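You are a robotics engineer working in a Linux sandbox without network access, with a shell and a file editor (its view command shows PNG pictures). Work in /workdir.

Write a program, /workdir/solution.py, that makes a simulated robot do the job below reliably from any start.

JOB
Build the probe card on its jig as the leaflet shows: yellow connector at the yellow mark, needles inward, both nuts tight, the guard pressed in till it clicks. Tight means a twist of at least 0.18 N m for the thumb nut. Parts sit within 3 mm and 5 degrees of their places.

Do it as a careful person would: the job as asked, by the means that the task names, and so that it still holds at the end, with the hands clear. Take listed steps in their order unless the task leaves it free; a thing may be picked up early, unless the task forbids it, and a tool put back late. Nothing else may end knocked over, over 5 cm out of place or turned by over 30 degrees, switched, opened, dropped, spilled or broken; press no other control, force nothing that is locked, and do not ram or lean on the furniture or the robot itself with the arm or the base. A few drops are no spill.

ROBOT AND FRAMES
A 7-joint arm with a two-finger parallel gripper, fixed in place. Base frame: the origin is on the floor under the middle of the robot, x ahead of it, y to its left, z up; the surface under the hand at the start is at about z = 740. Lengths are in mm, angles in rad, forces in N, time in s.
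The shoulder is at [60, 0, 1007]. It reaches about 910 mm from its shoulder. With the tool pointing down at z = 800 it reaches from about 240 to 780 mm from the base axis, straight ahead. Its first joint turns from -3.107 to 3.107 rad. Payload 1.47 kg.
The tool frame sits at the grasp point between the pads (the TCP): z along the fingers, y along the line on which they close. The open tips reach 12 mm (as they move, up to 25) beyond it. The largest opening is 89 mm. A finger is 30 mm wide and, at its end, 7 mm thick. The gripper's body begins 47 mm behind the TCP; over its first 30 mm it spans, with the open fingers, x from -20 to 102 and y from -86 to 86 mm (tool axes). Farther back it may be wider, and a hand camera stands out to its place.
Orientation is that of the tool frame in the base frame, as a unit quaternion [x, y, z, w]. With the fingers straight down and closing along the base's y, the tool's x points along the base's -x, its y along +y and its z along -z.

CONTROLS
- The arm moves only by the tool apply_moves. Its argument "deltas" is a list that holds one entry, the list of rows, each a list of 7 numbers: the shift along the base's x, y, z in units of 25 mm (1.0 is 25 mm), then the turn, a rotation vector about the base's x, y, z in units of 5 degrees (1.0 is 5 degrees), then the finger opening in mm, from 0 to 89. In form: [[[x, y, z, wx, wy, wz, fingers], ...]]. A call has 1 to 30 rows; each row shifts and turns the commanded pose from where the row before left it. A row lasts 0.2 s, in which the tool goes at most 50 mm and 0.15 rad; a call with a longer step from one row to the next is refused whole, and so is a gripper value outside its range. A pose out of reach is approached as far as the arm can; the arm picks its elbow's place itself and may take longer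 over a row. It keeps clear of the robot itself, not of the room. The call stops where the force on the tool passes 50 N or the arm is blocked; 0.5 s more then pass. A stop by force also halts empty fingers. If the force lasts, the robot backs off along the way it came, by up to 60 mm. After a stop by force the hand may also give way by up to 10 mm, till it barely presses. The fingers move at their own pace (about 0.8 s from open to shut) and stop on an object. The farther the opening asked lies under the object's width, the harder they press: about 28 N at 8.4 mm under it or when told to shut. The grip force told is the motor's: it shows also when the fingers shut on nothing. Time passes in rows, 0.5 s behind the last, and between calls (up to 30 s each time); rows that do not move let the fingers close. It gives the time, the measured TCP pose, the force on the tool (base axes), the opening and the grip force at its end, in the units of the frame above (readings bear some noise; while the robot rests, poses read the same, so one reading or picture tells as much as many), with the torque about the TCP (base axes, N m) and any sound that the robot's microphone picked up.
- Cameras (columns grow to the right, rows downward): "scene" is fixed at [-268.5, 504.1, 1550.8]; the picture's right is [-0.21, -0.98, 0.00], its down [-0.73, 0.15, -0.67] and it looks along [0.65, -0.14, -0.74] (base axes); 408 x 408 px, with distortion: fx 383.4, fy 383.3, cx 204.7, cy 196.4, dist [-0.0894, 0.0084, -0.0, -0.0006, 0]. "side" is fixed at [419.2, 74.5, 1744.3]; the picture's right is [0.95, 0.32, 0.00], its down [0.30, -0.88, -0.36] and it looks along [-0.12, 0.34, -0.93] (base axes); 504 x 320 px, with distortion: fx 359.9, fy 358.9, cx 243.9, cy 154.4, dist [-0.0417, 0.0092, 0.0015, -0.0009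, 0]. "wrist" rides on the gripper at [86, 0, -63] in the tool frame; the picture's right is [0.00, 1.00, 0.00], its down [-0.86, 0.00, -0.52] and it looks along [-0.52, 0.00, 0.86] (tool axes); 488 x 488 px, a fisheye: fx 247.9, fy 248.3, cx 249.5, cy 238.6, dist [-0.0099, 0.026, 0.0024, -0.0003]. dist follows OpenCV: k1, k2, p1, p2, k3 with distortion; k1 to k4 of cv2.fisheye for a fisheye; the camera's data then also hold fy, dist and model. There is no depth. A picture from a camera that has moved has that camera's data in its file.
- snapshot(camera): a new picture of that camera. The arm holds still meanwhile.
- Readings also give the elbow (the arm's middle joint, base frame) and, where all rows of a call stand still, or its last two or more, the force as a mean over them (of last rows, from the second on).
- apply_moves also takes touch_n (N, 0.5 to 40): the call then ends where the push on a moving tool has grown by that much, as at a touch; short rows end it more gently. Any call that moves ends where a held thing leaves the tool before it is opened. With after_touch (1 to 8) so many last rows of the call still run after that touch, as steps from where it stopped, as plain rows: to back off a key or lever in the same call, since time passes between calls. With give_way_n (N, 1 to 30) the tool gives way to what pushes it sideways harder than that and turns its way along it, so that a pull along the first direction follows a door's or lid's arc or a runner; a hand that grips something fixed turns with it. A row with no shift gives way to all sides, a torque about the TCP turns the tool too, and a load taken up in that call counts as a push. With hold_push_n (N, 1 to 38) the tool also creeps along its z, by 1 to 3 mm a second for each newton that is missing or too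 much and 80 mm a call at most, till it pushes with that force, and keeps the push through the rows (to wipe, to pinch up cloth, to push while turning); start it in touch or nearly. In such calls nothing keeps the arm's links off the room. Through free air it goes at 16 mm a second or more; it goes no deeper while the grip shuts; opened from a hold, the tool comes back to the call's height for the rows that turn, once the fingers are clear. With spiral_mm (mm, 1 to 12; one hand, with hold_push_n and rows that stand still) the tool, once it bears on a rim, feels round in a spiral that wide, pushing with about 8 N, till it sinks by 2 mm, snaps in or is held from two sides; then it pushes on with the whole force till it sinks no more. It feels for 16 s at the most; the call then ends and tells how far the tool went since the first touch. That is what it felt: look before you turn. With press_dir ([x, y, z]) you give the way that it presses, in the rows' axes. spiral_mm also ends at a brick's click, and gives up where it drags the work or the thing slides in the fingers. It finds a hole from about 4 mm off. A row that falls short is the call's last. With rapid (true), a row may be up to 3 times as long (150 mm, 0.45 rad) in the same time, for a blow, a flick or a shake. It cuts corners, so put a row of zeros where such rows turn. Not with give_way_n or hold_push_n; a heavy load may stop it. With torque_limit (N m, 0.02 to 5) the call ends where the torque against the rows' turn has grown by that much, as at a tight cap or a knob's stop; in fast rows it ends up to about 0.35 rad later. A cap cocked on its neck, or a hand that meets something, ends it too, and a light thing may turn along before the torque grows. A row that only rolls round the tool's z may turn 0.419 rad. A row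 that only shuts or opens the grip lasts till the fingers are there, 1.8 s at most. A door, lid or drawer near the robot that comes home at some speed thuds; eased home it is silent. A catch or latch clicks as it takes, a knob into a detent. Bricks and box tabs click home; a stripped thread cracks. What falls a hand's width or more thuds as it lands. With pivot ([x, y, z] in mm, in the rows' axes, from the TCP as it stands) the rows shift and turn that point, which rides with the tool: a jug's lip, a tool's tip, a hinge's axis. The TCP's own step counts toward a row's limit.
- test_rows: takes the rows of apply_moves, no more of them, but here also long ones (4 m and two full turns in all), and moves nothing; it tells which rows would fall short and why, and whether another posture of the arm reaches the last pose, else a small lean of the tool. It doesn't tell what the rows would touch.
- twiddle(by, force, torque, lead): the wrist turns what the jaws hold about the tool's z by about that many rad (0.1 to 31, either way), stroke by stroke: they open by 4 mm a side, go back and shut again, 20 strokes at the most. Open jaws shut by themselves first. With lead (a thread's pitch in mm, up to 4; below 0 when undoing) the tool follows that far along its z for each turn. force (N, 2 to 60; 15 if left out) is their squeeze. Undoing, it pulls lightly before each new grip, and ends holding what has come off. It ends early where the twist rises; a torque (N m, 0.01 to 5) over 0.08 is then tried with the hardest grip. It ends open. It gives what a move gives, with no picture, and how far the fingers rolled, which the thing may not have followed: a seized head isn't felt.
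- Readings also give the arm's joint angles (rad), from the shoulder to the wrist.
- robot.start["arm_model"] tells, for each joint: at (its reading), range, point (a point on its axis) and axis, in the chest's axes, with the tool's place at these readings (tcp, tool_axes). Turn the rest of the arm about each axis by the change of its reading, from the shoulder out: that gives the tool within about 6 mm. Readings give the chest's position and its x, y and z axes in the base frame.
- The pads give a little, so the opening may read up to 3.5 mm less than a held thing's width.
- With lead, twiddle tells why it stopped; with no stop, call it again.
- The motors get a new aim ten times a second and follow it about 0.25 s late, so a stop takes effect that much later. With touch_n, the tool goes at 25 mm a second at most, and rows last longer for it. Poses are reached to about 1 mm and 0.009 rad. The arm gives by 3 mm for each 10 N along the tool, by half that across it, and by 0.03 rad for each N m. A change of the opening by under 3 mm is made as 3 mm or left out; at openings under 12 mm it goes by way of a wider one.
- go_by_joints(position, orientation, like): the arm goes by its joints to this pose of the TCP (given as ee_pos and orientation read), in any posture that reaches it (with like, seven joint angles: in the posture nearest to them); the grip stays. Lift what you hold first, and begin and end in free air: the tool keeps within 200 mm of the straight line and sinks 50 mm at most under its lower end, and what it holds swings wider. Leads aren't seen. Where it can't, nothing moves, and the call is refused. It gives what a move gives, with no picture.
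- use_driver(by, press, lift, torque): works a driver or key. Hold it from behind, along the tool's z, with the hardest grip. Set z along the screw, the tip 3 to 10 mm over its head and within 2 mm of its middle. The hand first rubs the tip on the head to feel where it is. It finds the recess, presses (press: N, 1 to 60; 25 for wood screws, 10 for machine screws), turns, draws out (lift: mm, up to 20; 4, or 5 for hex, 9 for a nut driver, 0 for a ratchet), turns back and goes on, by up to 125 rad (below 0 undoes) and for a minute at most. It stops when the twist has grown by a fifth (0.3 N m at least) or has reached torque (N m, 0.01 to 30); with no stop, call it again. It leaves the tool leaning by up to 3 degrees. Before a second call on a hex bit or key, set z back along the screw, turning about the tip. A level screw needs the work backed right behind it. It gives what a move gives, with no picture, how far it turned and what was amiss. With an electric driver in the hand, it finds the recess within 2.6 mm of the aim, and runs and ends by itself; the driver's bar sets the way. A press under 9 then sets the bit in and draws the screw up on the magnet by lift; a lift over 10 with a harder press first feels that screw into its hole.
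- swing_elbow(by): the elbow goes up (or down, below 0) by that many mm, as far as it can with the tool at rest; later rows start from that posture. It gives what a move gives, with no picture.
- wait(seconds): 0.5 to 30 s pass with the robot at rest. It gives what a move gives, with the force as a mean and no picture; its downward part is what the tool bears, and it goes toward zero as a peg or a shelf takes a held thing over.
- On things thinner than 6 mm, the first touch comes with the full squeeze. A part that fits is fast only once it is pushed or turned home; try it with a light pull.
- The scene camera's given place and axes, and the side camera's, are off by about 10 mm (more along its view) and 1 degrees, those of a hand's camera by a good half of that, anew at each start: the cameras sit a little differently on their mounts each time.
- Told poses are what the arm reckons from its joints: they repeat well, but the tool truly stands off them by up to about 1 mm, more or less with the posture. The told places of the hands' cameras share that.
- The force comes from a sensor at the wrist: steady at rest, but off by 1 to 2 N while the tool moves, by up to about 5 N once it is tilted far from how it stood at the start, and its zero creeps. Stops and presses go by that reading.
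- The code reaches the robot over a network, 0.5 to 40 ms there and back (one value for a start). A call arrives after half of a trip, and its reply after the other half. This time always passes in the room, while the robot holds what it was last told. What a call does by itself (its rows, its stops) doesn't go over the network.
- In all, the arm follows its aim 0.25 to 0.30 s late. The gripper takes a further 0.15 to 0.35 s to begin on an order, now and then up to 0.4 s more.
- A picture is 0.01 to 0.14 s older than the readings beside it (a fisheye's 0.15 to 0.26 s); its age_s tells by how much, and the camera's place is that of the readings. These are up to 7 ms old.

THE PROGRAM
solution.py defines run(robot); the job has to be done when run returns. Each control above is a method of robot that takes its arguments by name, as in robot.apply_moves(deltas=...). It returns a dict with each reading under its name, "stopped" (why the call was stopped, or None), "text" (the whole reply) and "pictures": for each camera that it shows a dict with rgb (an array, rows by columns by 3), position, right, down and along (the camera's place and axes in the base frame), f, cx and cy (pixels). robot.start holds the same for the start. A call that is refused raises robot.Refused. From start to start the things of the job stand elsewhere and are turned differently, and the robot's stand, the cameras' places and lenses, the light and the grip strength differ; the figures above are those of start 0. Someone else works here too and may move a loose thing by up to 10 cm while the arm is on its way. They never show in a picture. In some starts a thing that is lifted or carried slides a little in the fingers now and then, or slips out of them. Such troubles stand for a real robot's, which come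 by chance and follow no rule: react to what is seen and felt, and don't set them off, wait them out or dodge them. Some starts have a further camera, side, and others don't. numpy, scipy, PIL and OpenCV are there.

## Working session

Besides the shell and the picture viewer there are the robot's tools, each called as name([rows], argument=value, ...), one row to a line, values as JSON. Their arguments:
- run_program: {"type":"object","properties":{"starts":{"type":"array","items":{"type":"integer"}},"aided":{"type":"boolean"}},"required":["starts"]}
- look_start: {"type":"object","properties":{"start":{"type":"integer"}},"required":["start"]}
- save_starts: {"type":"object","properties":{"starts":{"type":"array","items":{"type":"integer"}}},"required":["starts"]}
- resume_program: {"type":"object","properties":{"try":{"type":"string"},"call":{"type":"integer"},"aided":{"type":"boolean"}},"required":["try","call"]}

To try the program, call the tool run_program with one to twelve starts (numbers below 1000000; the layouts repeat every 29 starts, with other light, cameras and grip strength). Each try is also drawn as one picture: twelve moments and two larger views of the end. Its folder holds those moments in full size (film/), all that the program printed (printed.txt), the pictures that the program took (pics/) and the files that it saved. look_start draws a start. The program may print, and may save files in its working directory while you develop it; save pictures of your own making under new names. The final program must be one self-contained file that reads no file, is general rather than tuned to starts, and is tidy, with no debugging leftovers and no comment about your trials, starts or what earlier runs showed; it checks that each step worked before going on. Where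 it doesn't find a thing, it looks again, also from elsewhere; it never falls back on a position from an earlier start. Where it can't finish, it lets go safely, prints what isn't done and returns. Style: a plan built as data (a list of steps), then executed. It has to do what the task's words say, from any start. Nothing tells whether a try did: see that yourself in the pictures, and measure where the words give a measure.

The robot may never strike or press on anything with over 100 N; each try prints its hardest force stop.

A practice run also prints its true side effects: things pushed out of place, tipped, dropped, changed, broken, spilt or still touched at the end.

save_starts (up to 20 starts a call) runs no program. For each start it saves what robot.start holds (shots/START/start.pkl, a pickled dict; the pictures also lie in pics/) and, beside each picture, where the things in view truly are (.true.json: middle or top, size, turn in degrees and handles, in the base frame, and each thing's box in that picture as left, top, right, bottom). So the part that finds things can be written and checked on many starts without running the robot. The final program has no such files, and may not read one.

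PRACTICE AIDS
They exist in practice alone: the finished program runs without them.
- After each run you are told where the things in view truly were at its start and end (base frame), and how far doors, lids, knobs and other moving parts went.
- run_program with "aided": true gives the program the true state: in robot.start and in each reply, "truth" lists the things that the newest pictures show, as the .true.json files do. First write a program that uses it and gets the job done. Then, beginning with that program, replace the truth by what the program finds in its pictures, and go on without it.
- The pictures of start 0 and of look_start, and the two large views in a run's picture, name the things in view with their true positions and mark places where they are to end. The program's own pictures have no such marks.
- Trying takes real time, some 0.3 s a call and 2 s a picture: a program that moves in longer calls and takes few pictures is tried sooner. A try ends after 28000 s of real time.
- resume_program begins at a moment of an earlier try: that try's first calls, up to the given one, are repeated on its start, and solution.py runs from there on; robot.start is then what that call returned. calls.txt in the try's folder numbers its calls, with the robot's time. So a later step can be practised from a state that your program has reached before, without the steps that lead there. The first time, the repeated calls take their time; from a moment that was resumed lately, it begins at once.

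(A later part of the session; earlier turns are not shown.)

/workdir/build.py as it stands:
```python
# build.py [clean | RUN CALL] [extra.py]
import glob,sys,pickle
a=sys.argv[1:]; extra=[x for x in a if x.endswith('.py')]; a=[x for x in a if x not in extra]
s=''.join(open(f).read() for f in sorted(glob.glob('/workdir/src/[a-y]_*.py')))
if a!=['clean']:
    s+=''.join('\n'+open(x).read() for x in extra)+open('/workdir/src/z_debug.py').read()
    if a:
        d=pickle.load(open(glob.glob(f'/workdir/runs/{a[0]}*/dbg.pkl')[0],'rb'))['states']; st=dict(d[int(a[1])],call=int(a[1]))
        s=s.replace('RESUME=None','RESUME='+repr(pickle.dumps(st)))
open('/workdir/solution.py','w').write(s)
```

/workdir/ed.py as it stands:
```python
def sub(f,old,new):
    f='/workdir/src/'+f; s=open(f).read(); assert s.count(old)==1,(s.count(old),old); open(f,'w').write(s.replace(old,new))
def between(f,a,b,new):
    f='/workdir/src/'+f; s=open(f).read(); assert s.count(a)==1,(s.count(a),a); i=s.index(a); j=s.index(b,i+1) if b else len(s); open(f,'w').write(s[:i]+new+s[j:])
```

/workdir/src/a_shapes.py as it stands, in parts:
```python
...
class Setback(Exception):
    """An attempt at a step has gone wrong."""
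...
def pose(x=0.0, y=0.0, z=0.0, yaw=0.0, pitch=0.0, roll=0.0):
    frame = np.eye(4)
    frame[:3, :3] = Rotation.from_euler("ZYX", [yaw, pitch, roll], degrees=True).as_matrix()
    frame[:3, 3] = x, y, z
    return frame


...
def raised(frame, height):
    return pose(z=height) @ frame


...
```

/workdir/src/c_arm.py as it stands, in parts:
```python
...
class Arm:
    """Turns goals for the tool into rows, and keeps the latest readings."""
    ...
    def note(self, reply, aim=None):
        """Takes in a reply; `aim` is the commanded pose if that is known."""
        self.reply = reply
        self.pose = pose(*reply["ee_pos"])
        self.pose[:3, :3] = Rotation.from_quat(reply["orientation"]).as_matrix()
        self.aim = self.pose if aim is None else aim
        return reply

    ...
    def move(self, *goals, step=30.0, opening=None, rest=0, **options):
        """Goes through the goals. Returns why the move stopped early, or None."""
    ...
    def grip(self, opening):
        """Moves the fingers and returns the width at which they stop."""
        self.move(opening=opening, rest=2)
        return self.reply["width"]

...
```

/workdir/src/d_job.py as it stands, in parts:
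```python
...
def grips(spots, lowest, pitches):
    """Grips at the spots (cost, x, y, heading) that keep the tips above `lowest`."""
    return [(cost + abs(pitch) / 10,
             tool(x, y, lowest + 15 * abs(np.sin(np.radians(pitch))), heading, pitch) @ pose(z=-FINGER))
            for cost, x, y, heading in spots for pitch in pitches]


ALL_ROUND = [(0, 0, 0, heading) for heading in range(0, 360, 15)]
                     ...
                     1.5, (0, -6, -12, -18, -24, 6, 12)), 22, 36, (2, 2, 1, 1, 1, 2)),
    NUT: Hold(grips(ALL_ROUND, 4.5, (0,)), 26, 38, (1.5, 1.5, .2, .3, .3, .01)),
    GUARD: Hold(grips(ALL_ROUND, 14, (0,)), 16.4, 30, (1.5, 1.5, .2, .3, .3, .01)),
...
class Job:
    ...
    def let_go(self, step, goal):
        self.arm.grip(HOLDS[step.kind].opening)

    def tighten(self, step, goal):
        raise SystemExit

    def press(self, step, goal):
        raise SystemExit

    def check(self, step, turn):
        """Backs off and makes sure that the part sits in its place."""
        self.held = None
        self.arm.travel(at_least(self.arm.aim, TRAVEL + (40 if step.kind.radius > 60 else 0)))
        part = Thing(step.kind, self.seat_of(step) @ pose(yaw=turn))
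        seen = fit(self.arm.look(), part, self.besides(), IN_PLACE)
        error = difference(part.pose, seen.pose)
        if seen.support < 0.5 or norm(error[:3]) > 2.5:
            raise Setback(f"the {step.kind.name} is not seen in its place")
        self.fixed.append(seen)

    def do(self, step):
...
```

```bash
cd /workdir; grep -E "^==|touch_n|fit pic|search pic" runs/011_start0/printed.txt | sed -e 's/the force on the tool changed.*//' -e "s/{'touch_n': 5}.*//" | grep -v "apply[0-9]* $" | cut -c1-170 | sed -n 6,100p
```

```text
== board onto the studs after call 17 t=34.5
    search pic19 board sup 0.85 at [248.96 625.41 740.32  53.82  -0.08  -0.03] d [-1.17 -1.63  0.34 -0.06 -0.1  -0.03]
    fit pic26 jig sup 0.85 at [401.   459.22 740.03 -45.16   0.    -0.  ] d [ 0.09 -0.09  0.03  0.01  0.01 -0.  ]
    fit pic26 board sup 0.90 at [401.19 459.21 796.74 -45.24   0.21  -0.01] d [ 0.37 -0.01  0.17 -0.09  0.04 -0.01]
  #28 apply22 {'touch_n': 10} p[343.7, 516.4, 783.7] w14.9 F[0.1, 0.6, 0.3] q3,7 0.463,0.534  
    fit pic32 board sup 0.94 at [400.77 459.06 754.22 -45.19  -0.06  -0.02] d [ 0.04 -0.37  0.22 -0.03 -0.06 -0.02]
== red probe 1 after call 32 t=71.3
    search pic34 red probe sup 0.84 at [196.64 400.42 739.98  49.09   0.     0.  ] d [ 0.15 -1.44 -0.02 -0.03  0.    0.  ]
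    fit pic39 board sup 0.78 at [401.13 459.7  754.16 -45.21  -0.02  -0.13] d [-0.2   0.7  -0.06 -0.02  0.04 -0.11]
    fit pic39 red probe sup 0.65 at [440.82 441.75 767.24 -22.96  -0.22   0.03] d [ 1.2  -0.36 -0.04 -0.13 -0.07  0.04]
  #41 apply5 {'touch_n': 4} p[440.4, 444.4, 789.4] w10.0 F[0.1, 0.0, 0.6] q3,7 0.314,1.417 stopped in row 5: 
    fit pic45 red probe sup 0.76 at [440.94 442.22 757.2  -22.73  -0.04  -0.05] d [ 0.56 -0.04 -0.05 -0.04  0.01 -0.01]
== red probe 2 after call 45 t=90.5
    search pic47 red probe sup 0.78 at [193.98 461.9  739.99  34.45   0.    -0.  ] d [-0.22 -4.45 -0.01  2.16  0.   -0.  ]
    fit pic52 board sup 0.84 at [400.88 459.28 754.41 -45.41  -0.07  -0.06] d [-0.07  0.23  0.19 -0.22 -0.01 -0.04]
    fit pic52 red probe sup 0.64 at [417.9  497.7  766.56  67.04  -0.01   0.1 ] d [-0.29  0.03 -0.02 -0.01 -0.13 -0.01]
  #54 apply5 {'touch_n': 4} p[417.3, 499.1, 790.1] w10.0 F[0.3, -0.3, 0.9] q3,7 0.538,0.049 stopped in row 5: 
    fit pic58 red probe sup 0.84 at [417.67 498.93 757.17  67.11   0.04  -0.03] d [ 0.3  -0.22 -0.02 -0.19  0.    0.01]
== red probe 3 after call 58 t=110.0
    search pic60 red probe sup 0.79 at [115.28 554.22 739.99  47.09   0.     0.01] d [-0.79 -7.92 -0.01 11.05  0.    0.01]
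    fit pic65 board sup 0.81 at [401.78 458.76 754.54 -45.34  -0.03  -0.02] d [ 0.93  0.51  0.32 -0.15  0.03  0.  ]
    fit pic65 red probe sup 0.59 at [359.91 475.71 767.26 157.24  -0.07  -0.06] d [ 0.23  0.45 -0.03  0.03 -0.07 -0.06]
  #67 apply5 {'touch_n': 4} p[362.9, 475.8, 789.4] w10.0 F[0.1, 0.1, 0.3] q3,7 0.833,-1.309 stopped in row 5: 
    fit pic71 red probe sup 0.81 at [361.53 475.79 757.27 157.14   0.04   0.04] d [-0.35 -0.29  0.09 -0.17 -0.01  0.  ]
== red probe 4 after call 71 t=131.2
    search pic73 red probe sup 0.96 at [163.   518.68 739.98  32.85  -0.    -0.  ] d [ 0.38 -4.18 -0.02  2.4   0.   -0.  ]
    fit pic79 board sup 0.83 at [401.38 459.25 754.13 -45.34  -0.1   -0.09] d [ 0.3   0.57 -0.09 -0.14 -0.04 -0.07]
    fit pic79 red probe sup 0.92 at [ 385.13  416.92  767.68 -112.87    0.09    0.27] d [ 1.46  0.39 -0.   -0.25  0.17 -0.05]
    fit pic81 board sup 0.82 at [401.23 459.34 754.05 -45.35  -0.09  -0.1 ] d [ 0.12  0.53 -0.17 -0.16 -0.04 -0.08]
    fit pic81 red probe sup 0.93 at [ 385.39  419.15  767.75 -112.88    0.22    0.31] d [-0.16 -0.23 -0.03 -0.01  0.13  0.05]
  #83 apply5 {'touch_n': 4} p[384.7, 421.0, 789.7] w10.0 F[0.5, 0.3, 0.3] q3,7 0.595,0.035 stopped in row 5: 
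    fit pic87 red probe sup 0.96 at [ 384.59  419.22  757.23 -112.95   -0.04    0.05] d [-0.    0.45 -0.02 -0.26  0.    0.01]
== white probe 1 after call 87 t=154.7
    search pic89 white probe sup 0.70 at [428.72 241.91 739.99   7.64   0.     0.01] d [ 0.64 -0.27 -0.01 -0.04 -0.    0.  ]
    fit pic94 board sup 0.71 at [400.77 459.15 754.56 -45.35  -0.07  -0.1 ] d [-0.06  0.06  0.34 -0.16 -0.02 -0.08]
    fit pic94 white probe sup 0.78 at [439.87 473.91 767.08  21.93  -0.04   0.24] d [-0.22 -0.36 -0.01 -0.06 -0.02  0.08]
  #96 apply5 {'touch_n': 4} p[443.6, 477.7, 791.5] w10.0 F[-0.2, -0.4, 3.2] q3,7 0.466,0.681  
    fit pic100 white probe sup 0.93 at [440.83 475.51 757.2   22.21   0.01  -0.06] d [ 0.31  0.01 -0.02 -0.1   0.01  0.  ]
== white probe 2 after call 100 t=173.8
    search pic102 white probe sup 0.96 at [ 404.54  301.41  739.99 -152.16    0.      0.  ] d [-0.32  1.   -0.01  0.85  0.    0.  ]
    fit pic107 board sup 0.78 at [400.59 458.97 754.25 -45.35   0.14  -0.17] d [-0.06 -0.19  0.03 -0.15  0.19 -0.15]
    fit pic107 white probe sup 0.67 at [384.   498.52 767.38 112.1    0.32   0.17] d [-0.86  0.71 -0.01 -0.27 -0.01 -0.11]
  #109 apply5 {'touch_n': 4} p[385.1, 500.8, 789.1] w10.0 F[0.1, 0.1, 0.2] q3,7 0.284,2.314 stopped in row 5: 
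    fit pic113 white probe sup 0.74 at [385.22 499.09 757.16 112.2    0.06   0.02] d [-0.07 -0.81 -0.02 -0.11  0.    0.02]
== white probe 3 after call 113 t=193.8
    search pic115 white probe sup 0.88 at [421.1  153.54 739.99 131.04   0.     0.01] d [-0.99 -1.56 -0.01  0.18  0.    0.  ]
    fit pic120 board sup 0.79 at [401.66 459.34 754.05 -45.41  -0.08  -0.12] d [ 0.43  0.83 -0.18 -0.22 -0.02 -0.1 ]
    fit pic120 white probe sup 0.92 at [ 358.8   440.89  767.19 -158.08    0.22   -0.12] d [ 1.    0.41 -0.   -0.05  0.15 -0.12]
    fit pic122 board sup 0.79 at [401.57 459.37 754.01 -45.4   -0.04  -0.13] d [ 0.34  0.79 -0.21 -0.21  0.02 -0.11]
    fit pic122 white probe sup 0.90 at [ 361.31  442.57  767.29 -157.96    0.02    0.25] d [ 0.11  0.   -0.01  0.01  0.11 -0.03]
  #124 apply5 {'touch_n': 4} p[362.9, 444.8, 789.8] w10.0 F[0.1, 0.0, 0.4] q3,7 0.4,0.782 stopped in row 5: 
    fit pic128 white probe sup 0.91 at [ 361.58  443.45  757.09 -157.92   -0.      0.08] d [-0.82 -0.43 -0.13 -0.23 -0.    0.02]
== white probe 4 after call 128 t=216.0
    search pic130 white probe sup 0.82 at [512.05 183.14 739.98 -11.41   0.     0.  ] d [ 0.88  0.7  -0.02 -0.74  0.   -0.  ]
    fit pic135 board sup 0.73 at [401.32 459.52 754.27 -45.48  -0.01  -0.11] d [ 0.07  0.72  0.05 -0.29  0.04 -0.09]
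    fit pic135 white probe sup 0.49 at [417.19 419.67 767.48 -67.73   0.13   0.33] d [ 0.78 -0.18  0.   -0.23  0.14  0.03]
  #137 apply5 {'touch_n': 4} p[417.3, 420.9, 789.2] w10.0 F[0.3, 0.0, 0.2] q3,7 0.166,2.136 stopped in row 5: 
    fit pic141 white probe sup 0.80 at [417.19 419.57 757.31 -67.84  -0.07  -0.  ] d [-0.23  0.2   0.04 -0.15 -0.01 -0.  ]
== clamp ring onto the studs after call 141 t=236.5
    search pic143 clamp ring sup 0.60 at [601.68 313.77 740.03  12.02   0.02  -0.01] d [ 0.87  0.46  0.03  1.21  0.01 -0.  ]
    fit pic150 board sup 0.85 at [401.2  459.63 754.12 -45.52  -0.11  -0.01] d [-0.09  0.71 -0.1  -0.33 -0.05  0.01]
    fit pic150 clamp ring sup 0.78 at [400.65 459.2  796.54 133.8    0.93  -0.11] d [-0.39  0.69 -0.57 -1.26  0.8  -0.08]
  #152 apply11 {'touch_n': 8} p[430.2, 490.2, 803.2] w23.2 F[-0.6, -1.5, 5.2] q3,7 0.611,-1.171  
    fit pic156 clamp ring sup 0.78 at [401.35 460.19 774.9  134.69   0.08   0.02] d [ 0.36 -1.2  -0.32 -0.12  0.03  0.  ]
== thumb nut 1 after call 156 t=266.2
    search pic158 thumb nut sup 0.84 at [238.04 435.4  740.     3.58   0.01  -0.  ] d [ 0.15 -1.44 -0.    3.6   0.   -0.  ]
    fit pic163 board sup 0.80 at [401.46 459.94 754.04 -45.36  -0.07  -0.11] d [-0.14  1.11 -0.18 -0.17 -0.02 -0.08]
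    fit pic163 thumb nut sup 0.41 at [458.04 402.38 797.38 -15.35  -0.18  -0.02] d [ 0.47  0.35 -0.02 -0.    0.01 -0.  ]
  #165 apply7 {'touch_n': 6} p[457.6, 403.9, 818.9] w25.7 F[0.1, 0.1, 0.3] q3,7 0.365,0.176 stopped in row 5: 
```

View /workdir/runs/011_start0/film.png

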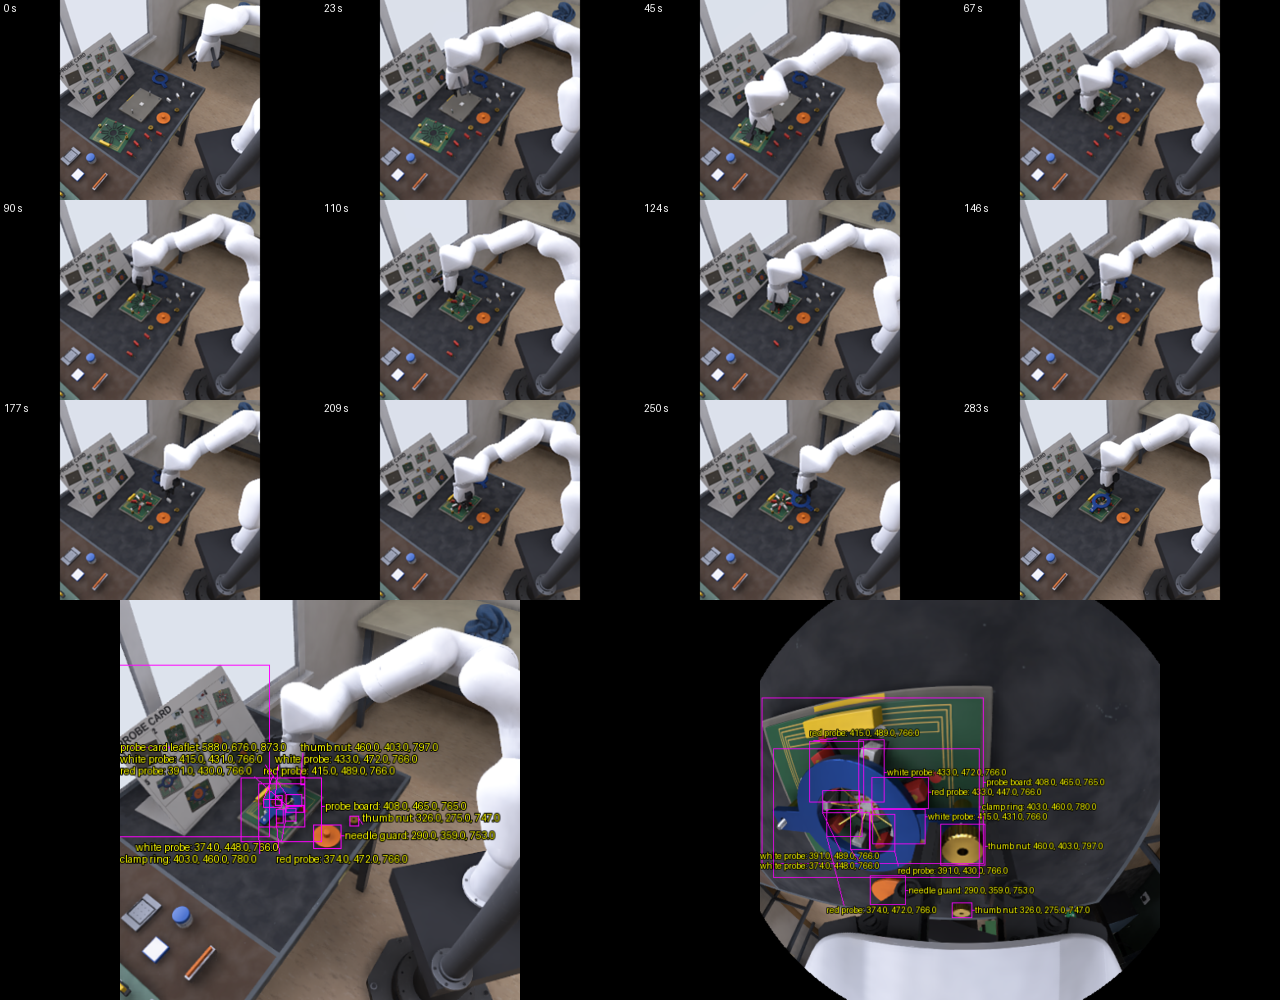

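```bash
cd /workdir; cat > t2.py <<'EOF'

def brief(r):
    print(' | '.join(l for l in r['text'].split('\n') if not l.startswith(('chest','elbow','orient'))))
    print([k for k in r])
def nut(robot):
    T=robot.snapshot(camera='wrist')['truth']; T=T['things'] if isinstance(T,dict) else T
    print([{k:v for k,v in t.items() if k not in('box','size')} for t in T if 'nut' in t['name'] and t['centre'][2]>760])
def run(robot):
    arm=Arm(robot); nut(robot)
    brief(robot.twiddle(by=6.3,force=15,torque=0.3,lead=1.0)); nut(robot)
    for i in range(3):
        r=robot.twiddle(by=25,force=15,torque=0.3,lead=1.0); brief(r); nut(robot)
EOF
cat src/a_shapes.py src/b_vision.py src/c_arm.py t2.py > solution.py
```

```text
(no output)
```

resume_program(try="011_start0", call=166, aided=true)

```text
start 0: the program ran to its end; ended at 447 s after 9 calls; force stops 0; side effects: none; picture: runs/012_start0/film.png
truly, at the start (base frame, mm): probe board middle [244.0, 630.0, 751.0], turned 54.0 degrees; red probe middle [186.0, 457.0, 749.0], turned 35.0 degrees; white probe middle [416.0, 307.0, 749.0], turned -152.0 degrees; red probe middle [191.0, 393.0, 749.0], turned 49.0 degrees; white probe middle [430.0, 145.0, 749.0], turned 131.0 degrees; red probe middle [154.0, 513.0, 749.0], turned 33.0 degrees; white probe middle [419.0, 240.0, 749.0], turned 8.0 degrees; red probe middle [110.0, 547.0, 749.0], turned 48.0 degrees; white probe middle [502.0, 185.0, 749.0], turned -11.0 degrees; clamp ring middle [603.0, 313.0, 744.0], turned -169.0 degrees; thumb nut middle [239.0, 436.0, 747.0], turned 79.0 degrees; thumb nut middle [326.0, 275.0, 747.0], turned 169.0 degrees; needle guard middle [290.0, 359.0, 753.0], turned 116.0 degrees
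truly, at the end (base frame, mm): probe board middle [408.0, 465.0, 765.0], turned -45.0 degrees; red probe middle [415.0, 489.0, 766.0], turned 67.0 degrees; white probe middle [391.0, 489.0, 766.0], turned 112.0 degrees; red probe middle [433.0, 447.0, 766.0], turned -23.0 degrees; white probe middle [374.0, 448.0, 766.0], turned -158.0 degrees; red probe middle [391.0, 430.0, 766.0], turned -113.0 degrees; white probe middle [433.0, 472.0, 766.0], turned 22.0 degrees; red probe middle [374.0, 472.0, 766.0], turned 157.0 degrees; white probe middle [415.0, 431.0, 766.0], turned -68.0 degrees; clamp ring middle [403.0, 460.0, 780.0], turned -45.0 degrees; thumb nut middle [460.0, 403.0, 790.0], turned 31.0 degrees; thumb nut middle [326.0, 275.0, 747.0], turned 169.0 degrees; needle guard middle [290.0, 359.0, 753.0], turned 116.0 degrees; probe card leaflet middle [588.0, 676.0, 873.0], turned -39.0 degrees
9.0, 804.0]}]
time: 302.8 | ee_pos: [457.4, 404.0, 817.3] | force: [0.3, 0.2, -0.3] | mean force: [0.09, 0.17, -0.28] | ft_torque: [-0.02, 0.04, 0.01] | width: 38.3 | finger_force: 0.1 | joint angles: [1.178, 0.545, -0.438, 1.806, 0.298, 0.859, 2.983] | fingers rolled: 6.301 | strokes: 3
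['stopped', 'text', 'time', 'ee_pos', 'orientation', 'force', 'mean force', 'ft_torque', 'width', 'finger_force', 'joint angles', 'elbow', 'chest position', 'chest axes', 'fingers rolled', 'strokes', 'truth', 'pictures']
[{'name': 'thumb nut', 'centre': [460.0, 403.0, 796.0], 'yaw': 60.0, 'tilt': 0, 'foot_top_z': [788.0, 803.0]}]
time: 364.4 | ee_pos: [457.9, 404.9, 812.9] | force: [0.3, 0.2, 0.1] | mean force: [0.25, 0.3, -0.62] | ft_torque: [-0.03, 0.03, 0.0] | width: 38.3 | finger_force: 0.1 | joint angles: [1.349, 0.618, -0.646, 1.787, 0.463, 0.899, 3.061] | fingers rolled: 15.882 | strokes: 6
['stopped', 'text', 'time', 'ee_pos', 'orientation', 'force', 'mean force', 'ft_torque', 'width', 'finger_force', 'joint angles', 'elbow', 'chest position', 'chest axes', 'fingers rolled', 'strokes', 'truth', 'pictures']
[{'name': 'thumb nut', 'centre': [460.0, 403.0, 793.0], 'yaw': -131.0, 'tilt': 0, 'foot_top_z': [786.0, 801.0]}]
time: 426.1 | ee_pos: [457.2, 404.8, 809.8] | force: [0.1, 0.3, -0.1] | mean force: [0.03, 0.27, -0.13] | ft_torque: [-0.04, 0.01, 0.0] | width: 38.3 | finger_force: 0.1 | joint angles: [1.34, 0.616, -0.632, 1.799, 0.464, 0.88, 3.063] | fingers rolled: 15.708 | strokes: 6
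['stopped', 'text', 'time', 'ee_pos', 'orientation', 'force', 'mean force', 'ft_torque', 'width', 'finger_force', 'joint angles', 'elbow', 'chest position', 'chest axes', 'fingers rolled', 'strokes', 'truth', 'pictures']
[{'name': 'thumb nut', 'centre': [460.0, 403.0, 791.0], 'yaw': 48.0, 'tilt': 0, 'foot_top_z': [783.0, 798.0]}]
time: 447.1 | ee_pos: [457.0, 404.1, 810.1] | force: [0.1, 0.3, -0.1] | mean force: [0.23, 0.06, -0.03] | ft_torque: [-0.03, 0.0, 0.0] | width: 38.3 | finger_force: 0.0 | joint angles: [0.855, 0.515, -0.068, 1.813, 0.049, 0.82, 0.513] | fingers rolled: 0.175 | strokes: 2 | stopped: the twist at the wrist rose to the torque asked for
['stopped', 'text', 'time', 'ee_pos', 'orientation', 'force', 'mean force', 'ft_torque', 'width', 'finger_force', 'joint angles', 'elbow', 'chest position', 'chest axes', 'fingers rolled', 'strokes', 'truth', 'pictures']
[{'name': 'thumb nut', 'centre': [460.0, 403.0, 790.0], 'yaw': 31.0, 'tilt': 0, 'foot_top_z': [783.0, 798.0]}]
```

```bash
cd /workdir; tail -4 runs/012_start0/calls.txt; cat > t2.py <<'EOF'

def brief(r):
    print(' | '.join(l for l in r['text'].split('\n') if not l.startswith(('chest','elbow','orient','joint'))), repr(r['stopped']))
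def nut(robot):
    T=robot.snapshot(camera='wrist')['truth']; T=T['things'] if isinstance(T,dict) else T
    print([{k:v for k,v in t.items() if k not in('box','size')} for t in T if 'nut' in t['name'] and t['centre'][2]>760])
def run(robot):
    print(repr(robot.start['stopped']))
    arm=Arm(robot); arm.grip(0); brief(arm.reply)
    for i in range(14):
        r=robot.apply_moves(deltas=[[[0,0,0,0,0,-.3,0]]+[[0]*7]*2]); print(i,r['ft_torque'],r['force'],r['joint angles'][6],r['width'],[l for l in r['text'].split('\n') if 'sound' in l or 'heard' in l])
        if i%5==4: nut(robot)
    for i in range(8):
        r=robot.apply_moves(deltas=[[[0,0,0,0,0,-1.2,0]]+[[0]*7]*2]); print(i,r['ft_torque'],r['force'],r['joint angles'][6],r['width'],[l for l in r['text'].split('\n') if 'sound' in l or 'heard' in l])
    nut(robot); brief(r)
EOF
cat src/a_shapes.py src/b_vision.py src/c_arm.py t2.py > solution.py
```

```text
172 426.1 s twiddle
173 426.1 s snapshot
174 447.1 s twiddle
175 447.1 s snapshot
```

resume_program(try="012_start0", call=174, aided=true)

```text
start 0: the program ran to its end; ended at 474 s after 26 calls; force stops 0; side effects: probe nut is still touched; picture: runs/013_start0/film.png
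truly, at the start (base frame, mm): probe board middle [244.0, 630.0, 751.0], turned 54.0 degrees; red probe middle [186.0, 457.0, 749.0], turned 35.0 degrees; white probe middle [416.0, 307.0, 749.0], turned -152.0 degrees; red probe middle [191.0, 393.0, 749.0], turned 49.0 degrees; white probe middle [430.0, 145.0, 749.0], turned 131.0 degrees; red probe middle [154.0, 513.0, 749.0], turned 33.0 degrees; white probe middle [419.0, 240.0, 749.0], turned 8.0 degrees; red probe middle [110.0, 547.0, 749.0], turned 48.0 degrees; white probe middle [502.0, 185.0, 749.0], turned -11.0 degrees; clamp ring middle [603.0, 313.0, 744.0], turned -169.0 degrees; thumb nut middle [239.0, 436.0, 747.0], turned 79.0 degrees; thumb nut middle [326.0, 275.0, 747.0], turned 169.0 degrees; needle guard middle [290.0, 359.0, 753.0], turned 116.0 degrees
truly, at the end (base frame, mm): probe board middle [408.0, 465.0, 765.0], turned -45.0 degrees; red probe middle [415.0, 489.0, 766.0], turned 67.0 degrees; white probe middle [391.0, 489.0, 766.0], turned 112.0 degrees; white probe middle [374.0, 448.0, 766.0], turned -158.0 degrees; red probe middle [391.0, 430.0, 766.0], turned -113.0 degrees; white probe middle [433.0, 472.0, 766.0], turned 22.0 degrees; red probe middle [374.0, 472.0, 766.0], turned 157.0 degrees; white probe middle [415.0, 431.0, 766.0], turned -68.0 degrees; clamp ring middle [403.0, 460.0, 780.0], turned -45.0 degrees; thumb nut middle [460.0, 403.0, 790.0], turned 27.0 degrees; thumb nut middle [326.0, 275.0, 747.0], turned 169.0 degrees; needle guard middle [290.0, 359.0, 753.0], turned 116.0 degrees; probe card leaflet middle [588.0, 676.0, 873.0], turned -39.0 degrees
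'the twist at the wrist rose to the torque asked for'
time: 448.7 | ee_pos: [457.0, 404.0, 810.2] | force: [-0.2, -0.6, 1.0] | mean force: [0.14, 0.14, 0.12] | ft_torque: [-0.14, 0.07, 0.0] | width: 25.1 | finger_force: 28.3 None
0 [0.09, -0.01, 0.28] [0.4, 0.0, 0.0] 0.525 25.1 []
1 [0.1, 0.02, 0.19] [-0.9, -0.9, 0.7] 0.553 25.7 []
2 [0.06, 0.03, 0.19] [-0.8, -0.7, 1.2] 0.576 25.7 []
3 [-0.18, 0.04, 0.22] [0.5, 1.1, 0.1] 0.602 25.7 []
4 [-0.16, 0.04, 0.2] [0.3, 0.6, -0.2] 0.623 25.7 []
[{'name': 'thumb nut', 'centre': [460.0, 403.0, 790.0], 'yaw': 30.0, 'tilt': 0, 'foot_top_z': [783.0, 798.0]}]
5 [0.09, -0.03, 0.2] [0.3, 0.3, -0.1] 0.651 25.7 []
6 [-0.18, 0.03, 0.17] [0.7, 0.7, -0.1] 0.672 25.9 []
7 [0.03, 0.0, 0.19] [0.9, 0.8, 0.0] 0.696 25.9 []
8 [-0.15, 0.04, 0.16] [0.0, 0.3, 0.1] 0.726 25.9 []
9 [0.08, 0.02, 0.13] [0.1, 0.3, 0.1] 0.747 25.9 []
[{'name': 'thumb nut', 'centre': [460.0, 403.0, 790.0], 'yaw': 29.0, 'tilt': 0, 'foot_top_z': [783.0, 798.0]}]
10 [-0.02, 0.0, 0.19] [0.1, 0.4, 0.0] 0.77 25.9 []
11 [0.02, 0.01, 0.1] [-0.9, -0.5, 0.8] 0.796 25.9 []
12 [-0.11, -0.01, 0.15] [0.1, 0.8, 0.1] 0.819 25.9 []
13 [0.05, 0.02, 0.11] [0.5, 0.2, 0.0] 0.846 25.9 []
0 [-0.09, 0.02, 0.03] [-2.5, 0.3, 0.6] 0.942 25.7 []
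1 [0.07, -0.03, 0.2] [-0.3, -1.1, 1.2] 1.031 25.1 []
2 [-0.01, -0.03, 0.24] [1.0, 1.5, 0.1] 1.133 25.7 []
3 [-0.16, 0.09, 0.12] [0.9, 1.4, 0.1] 1.23 25.9 []
4 [-0.11, 0.09, 0.06] [-0.4, 0.3, 0.9] 1.328 25.9 []
5 [0.04, -0.07, -0.01] [1.5, 1.0, 0.2] 1.426 25.7 []
6 [0.0, -0.07, 0.22] [-0.2, 3.3, -0.1] 1.515 25.1 []
7 [0.11, -0.17, 0.16] [0.8, 2.3, 0.1] 1.607 25.7 []
[{'name': 'thumb nut', 'centre': [460.0, 403.0, 790.0], 'yaw': 27.0, 'tilt': 0, 'foot_top_z': [783.0, 798.0]}]
time: 474.1 | ee_pos: [457.5, 404.1, 809.9] | force: [0.8, 2.3, 0.1] | mean force: [0.7, 2.43, 0.16] | ft_torque: [0.11, -0.17, 0.16] | width: 25.7 | finger_force: 28.0 None
```

```bash
cd /workdir; python3 - <<'EOF'
from ed import *
between('d_job.py','    def tighten','    def check','''    def tighten(self, step, goal):
        for torque in (0.26,) * 6 + (0.21,) * 3:
            reply = self.arm.note(self.robot.twiddle(by=30, force=15, torque=torque, lead=1.0))
            self.arm.opening = reply["width"]
            if "torque asked for" in (reply["stopped"] or ""):
                return
        raise Setback("the thumb nut does not get tight")

    def press(self, step, goal):
        for i in range(14):
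            self.arm.move(raised(self.arm.aim, -1.5), rest=2)
            print(self.arm.pose[2, 3] - goal[2, 3], self.arm.reply["text"].split("chest")[-1][-120:])
            if self.arm.reply["force"][2] > 32:
                break
        self.let_go(step, goal)

''')
sub('d_job.py','grips(ALL_ROUND, 4.5, (0,)), 26','grips(ALL_ROUND, 5.5, (0,)), 26')
EOF
python3 build.py 011 156
```

```text
(no output)
```

resume_program(try="011_start0", call=156)

```text
start 0: the program crashed; ended at 444 s after 15 calls; force stops 0; side effects: none; picture: runs/014_start0/film.png
truly, at the start (base frame, mm): probe board middle [244.0, 630.0, 751.0], turned 54.0 degrees; red probe middle [186.0, 457.0, 749.0], turned 35.0 degrees; white probe middle [416.0, 307.0, 749.0], turned -152.0 degrees; red probe middle [191.0, 393.0, 749.0], turned 49.0 degrees; white probe middle [430.0, 145.0, 749.0], turned 131.0 degrees; red probe middle [154.0, 513.0, 749.0], turned 33.0 degrees; white probe middle [419.0, 240.0, 749.0], turned 8.0 degrees; red probe middle [110.0, 547.0, 749.0], turned 48.0 degrees; white probe middle [502.0, 185.0, 749.0], turned -11.0 degrees; clamp ring middle [603.0, 313.0, 744.0], turned -169.0 degrees; thumb nut middle [239.0, 436.0, 747.0], turned 79.0 degrees; thumb nut middle [326.0, 275.0, 747.0], turned 169.0 degrees; needle guard middle [290.0, 359.0, 753.0], turned 116.0 degrees
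truly, at the end (base frame, mm): probe board middle [408.0, 465.0, 765.0], turned -45.0 degrees; red probe middle [415.0, 489.0, 766.0], turned 67.0 degrees; white probe middle [391.0, 489.0, 766.0], turned 112.0 degrees; red probe middle [433.0, 447.0, 766.0], turned -23.0 degrees; white probe middle [374.0, 448.0, 766.0], turned -158.0 degrees; red probe middle [391.0, 430.0, 766.0], turned -113.0 degrees; white probe middle [433.0, 472.0, 766.0], turned 22.0 degrees; red probe middle [374.0, 472.0, 766.0], turned 157.0 degrees; white probe middle [415.0, 431.0, 766.0], turned -68.0 degrees; clamp ring middle [403.0, 460.0, 780.0], turned -45.0 degrees; thumb nut middle [460.0, 403.0, 790.0], turned 30.0 degrees; thumb nut middle [326.0, 275.0, 747.0], turned 169.0 degrees; needle guard middle [290.0, 359.0, 753.0], turned 116.0 degrees; probe card leaflet middle [588.0, 676.0, 873.0], turned -39.0 degrees
 q3,7 0.496,0.377  
  #161 apply2  p[238.0, 434.8, 770.9] w25.7 F[0.0, 0.3, 0.4] q3,7 0.496,0.379  
  #162 apply21  p[457.1, 402.6, 828.1] w25.7 F[0.1, 0.2, -0.4] q3,7 0.372,0.171  
    fit pic163 board sup 0.79 at [401.56 459.89 754.28 -45.41  -0.04  -0.1 ] d [-0.03  1.15  0.06 -0.22  0.01 -0.07]
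    fit pic163 thumb nut sup 0.42 at [457.65 402.05 797.19 -15.44   0.19  -0.14] d [ 1.01 -0.74 -0.   -0.    0.02 -0.01]
  #164 apply1  p[457.5, 403.7, 825.8] w25.7 F[0.1, 0.1, -0.5] q3,7 0.37,0.173  
  #165 apply7 {'touch_n': 6} p[457.3, 403.8, 820.0] w25.1 F[0.2, 0.5, 0.3] q3,7 0.367,0.176 stopped in row 5: the force on the tool changed by as much as was asked; the commanded pos 
  #166 apply2  p[457.3, 403.9, 820.0] w25.1 F[0.1, 0.4, 0.1] q3,7 0.367,0.176  
  #167 twidd {'by': 30, 'force': 15, 'torque': 0.26, 'lead': 1.0} p[457.1, 404.2, 815.0] w38.3 F[0.2, 0.4, 0.1] q3,7 -0.611,3.06  {'fingers rolled': 19.024, 'strokes': 7}
  #168 twidd {'by': 30, 'force': 15, 'torque': 0.26, 'lead': 1.0} p[457.8, 404.3, 811.1] w38.3 F[0.1, 0.3, -0.2] q3,7 -0.578,3.06  {'fingers rolled': 15.708, 'strokes': 6}
  #169 twidd {'by': 30, 'force': 15, 'torque': 0.26, 'lead': 1.0} p[457.4, 404.2, 810.3] w38.3 F[0.4, 0.4, 0.0] q3,7 0.005,0.527 the twist at the wrist rose to the torque asked for {'fingers rolled': 3.194, 'strokes': 4}
  #170 apply5  p[457.2, 404.2, 834.9] w38.3 F[0.0, 0.3, -0.1] q3,7 0.005,0.529  
    fit pic171 thumb nut sup 0.49 at [458.5  403.47 783.97 -15.19  -0.03  -0.07] d [ 1.02  1.46 -0.33 -0.    0.01 -0.02]
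END calls 171 pics 3 real 221s
Traceback (most recent call last):
  File "solution.py", line 926, in run
    try: _run(Spy(robot))
         ~~~~^^^^^^^^^^^^
  File "solution.py", line 852, in run
    job.do(step)
    ~~~~~~^^^^^^
  File "solution.py", line 925, in <lambda>
    Job.do=lambda s,step: None if PLAN.index(step)<st['step'] else _dd(s,step)
                                                                   ~~~^^^^^^^^
  File "solution.py", line 912, in _d
    return _do(s,step)
  File "solution.py", line 839, in do
    self.check(step, turn)
    ~~~~~~~~~~^^^^^^^^^^^^
  File "solution.py", line 832, in check
    raise Setback(f"the {step.kind.name} is not seen in its place")
<run_path>.Setback: the thumb nut is not seen in its place
```

```bash
cd /workdir; python3 ov.py 014 5 185,195,315,325 158 163 171 && cp tmp/a.png tmp/b.png; python3 ov.py 011 4 170,190,330,350 39 79 135 143 150 156; python3 - <<'EOF'
import cv2,numpy as np
a=cv2.imread('/workdir/tmp/a.png'); b=cv2.imread('/workdir/tmp/b.png'); w=min(a.shape[1],b.shape[1]); cv2.imwrite('/workdir/tmp/a.png',np.vstack([b[:,:w],a[:,:w]]))
EOF
```

```text
(no output)
```

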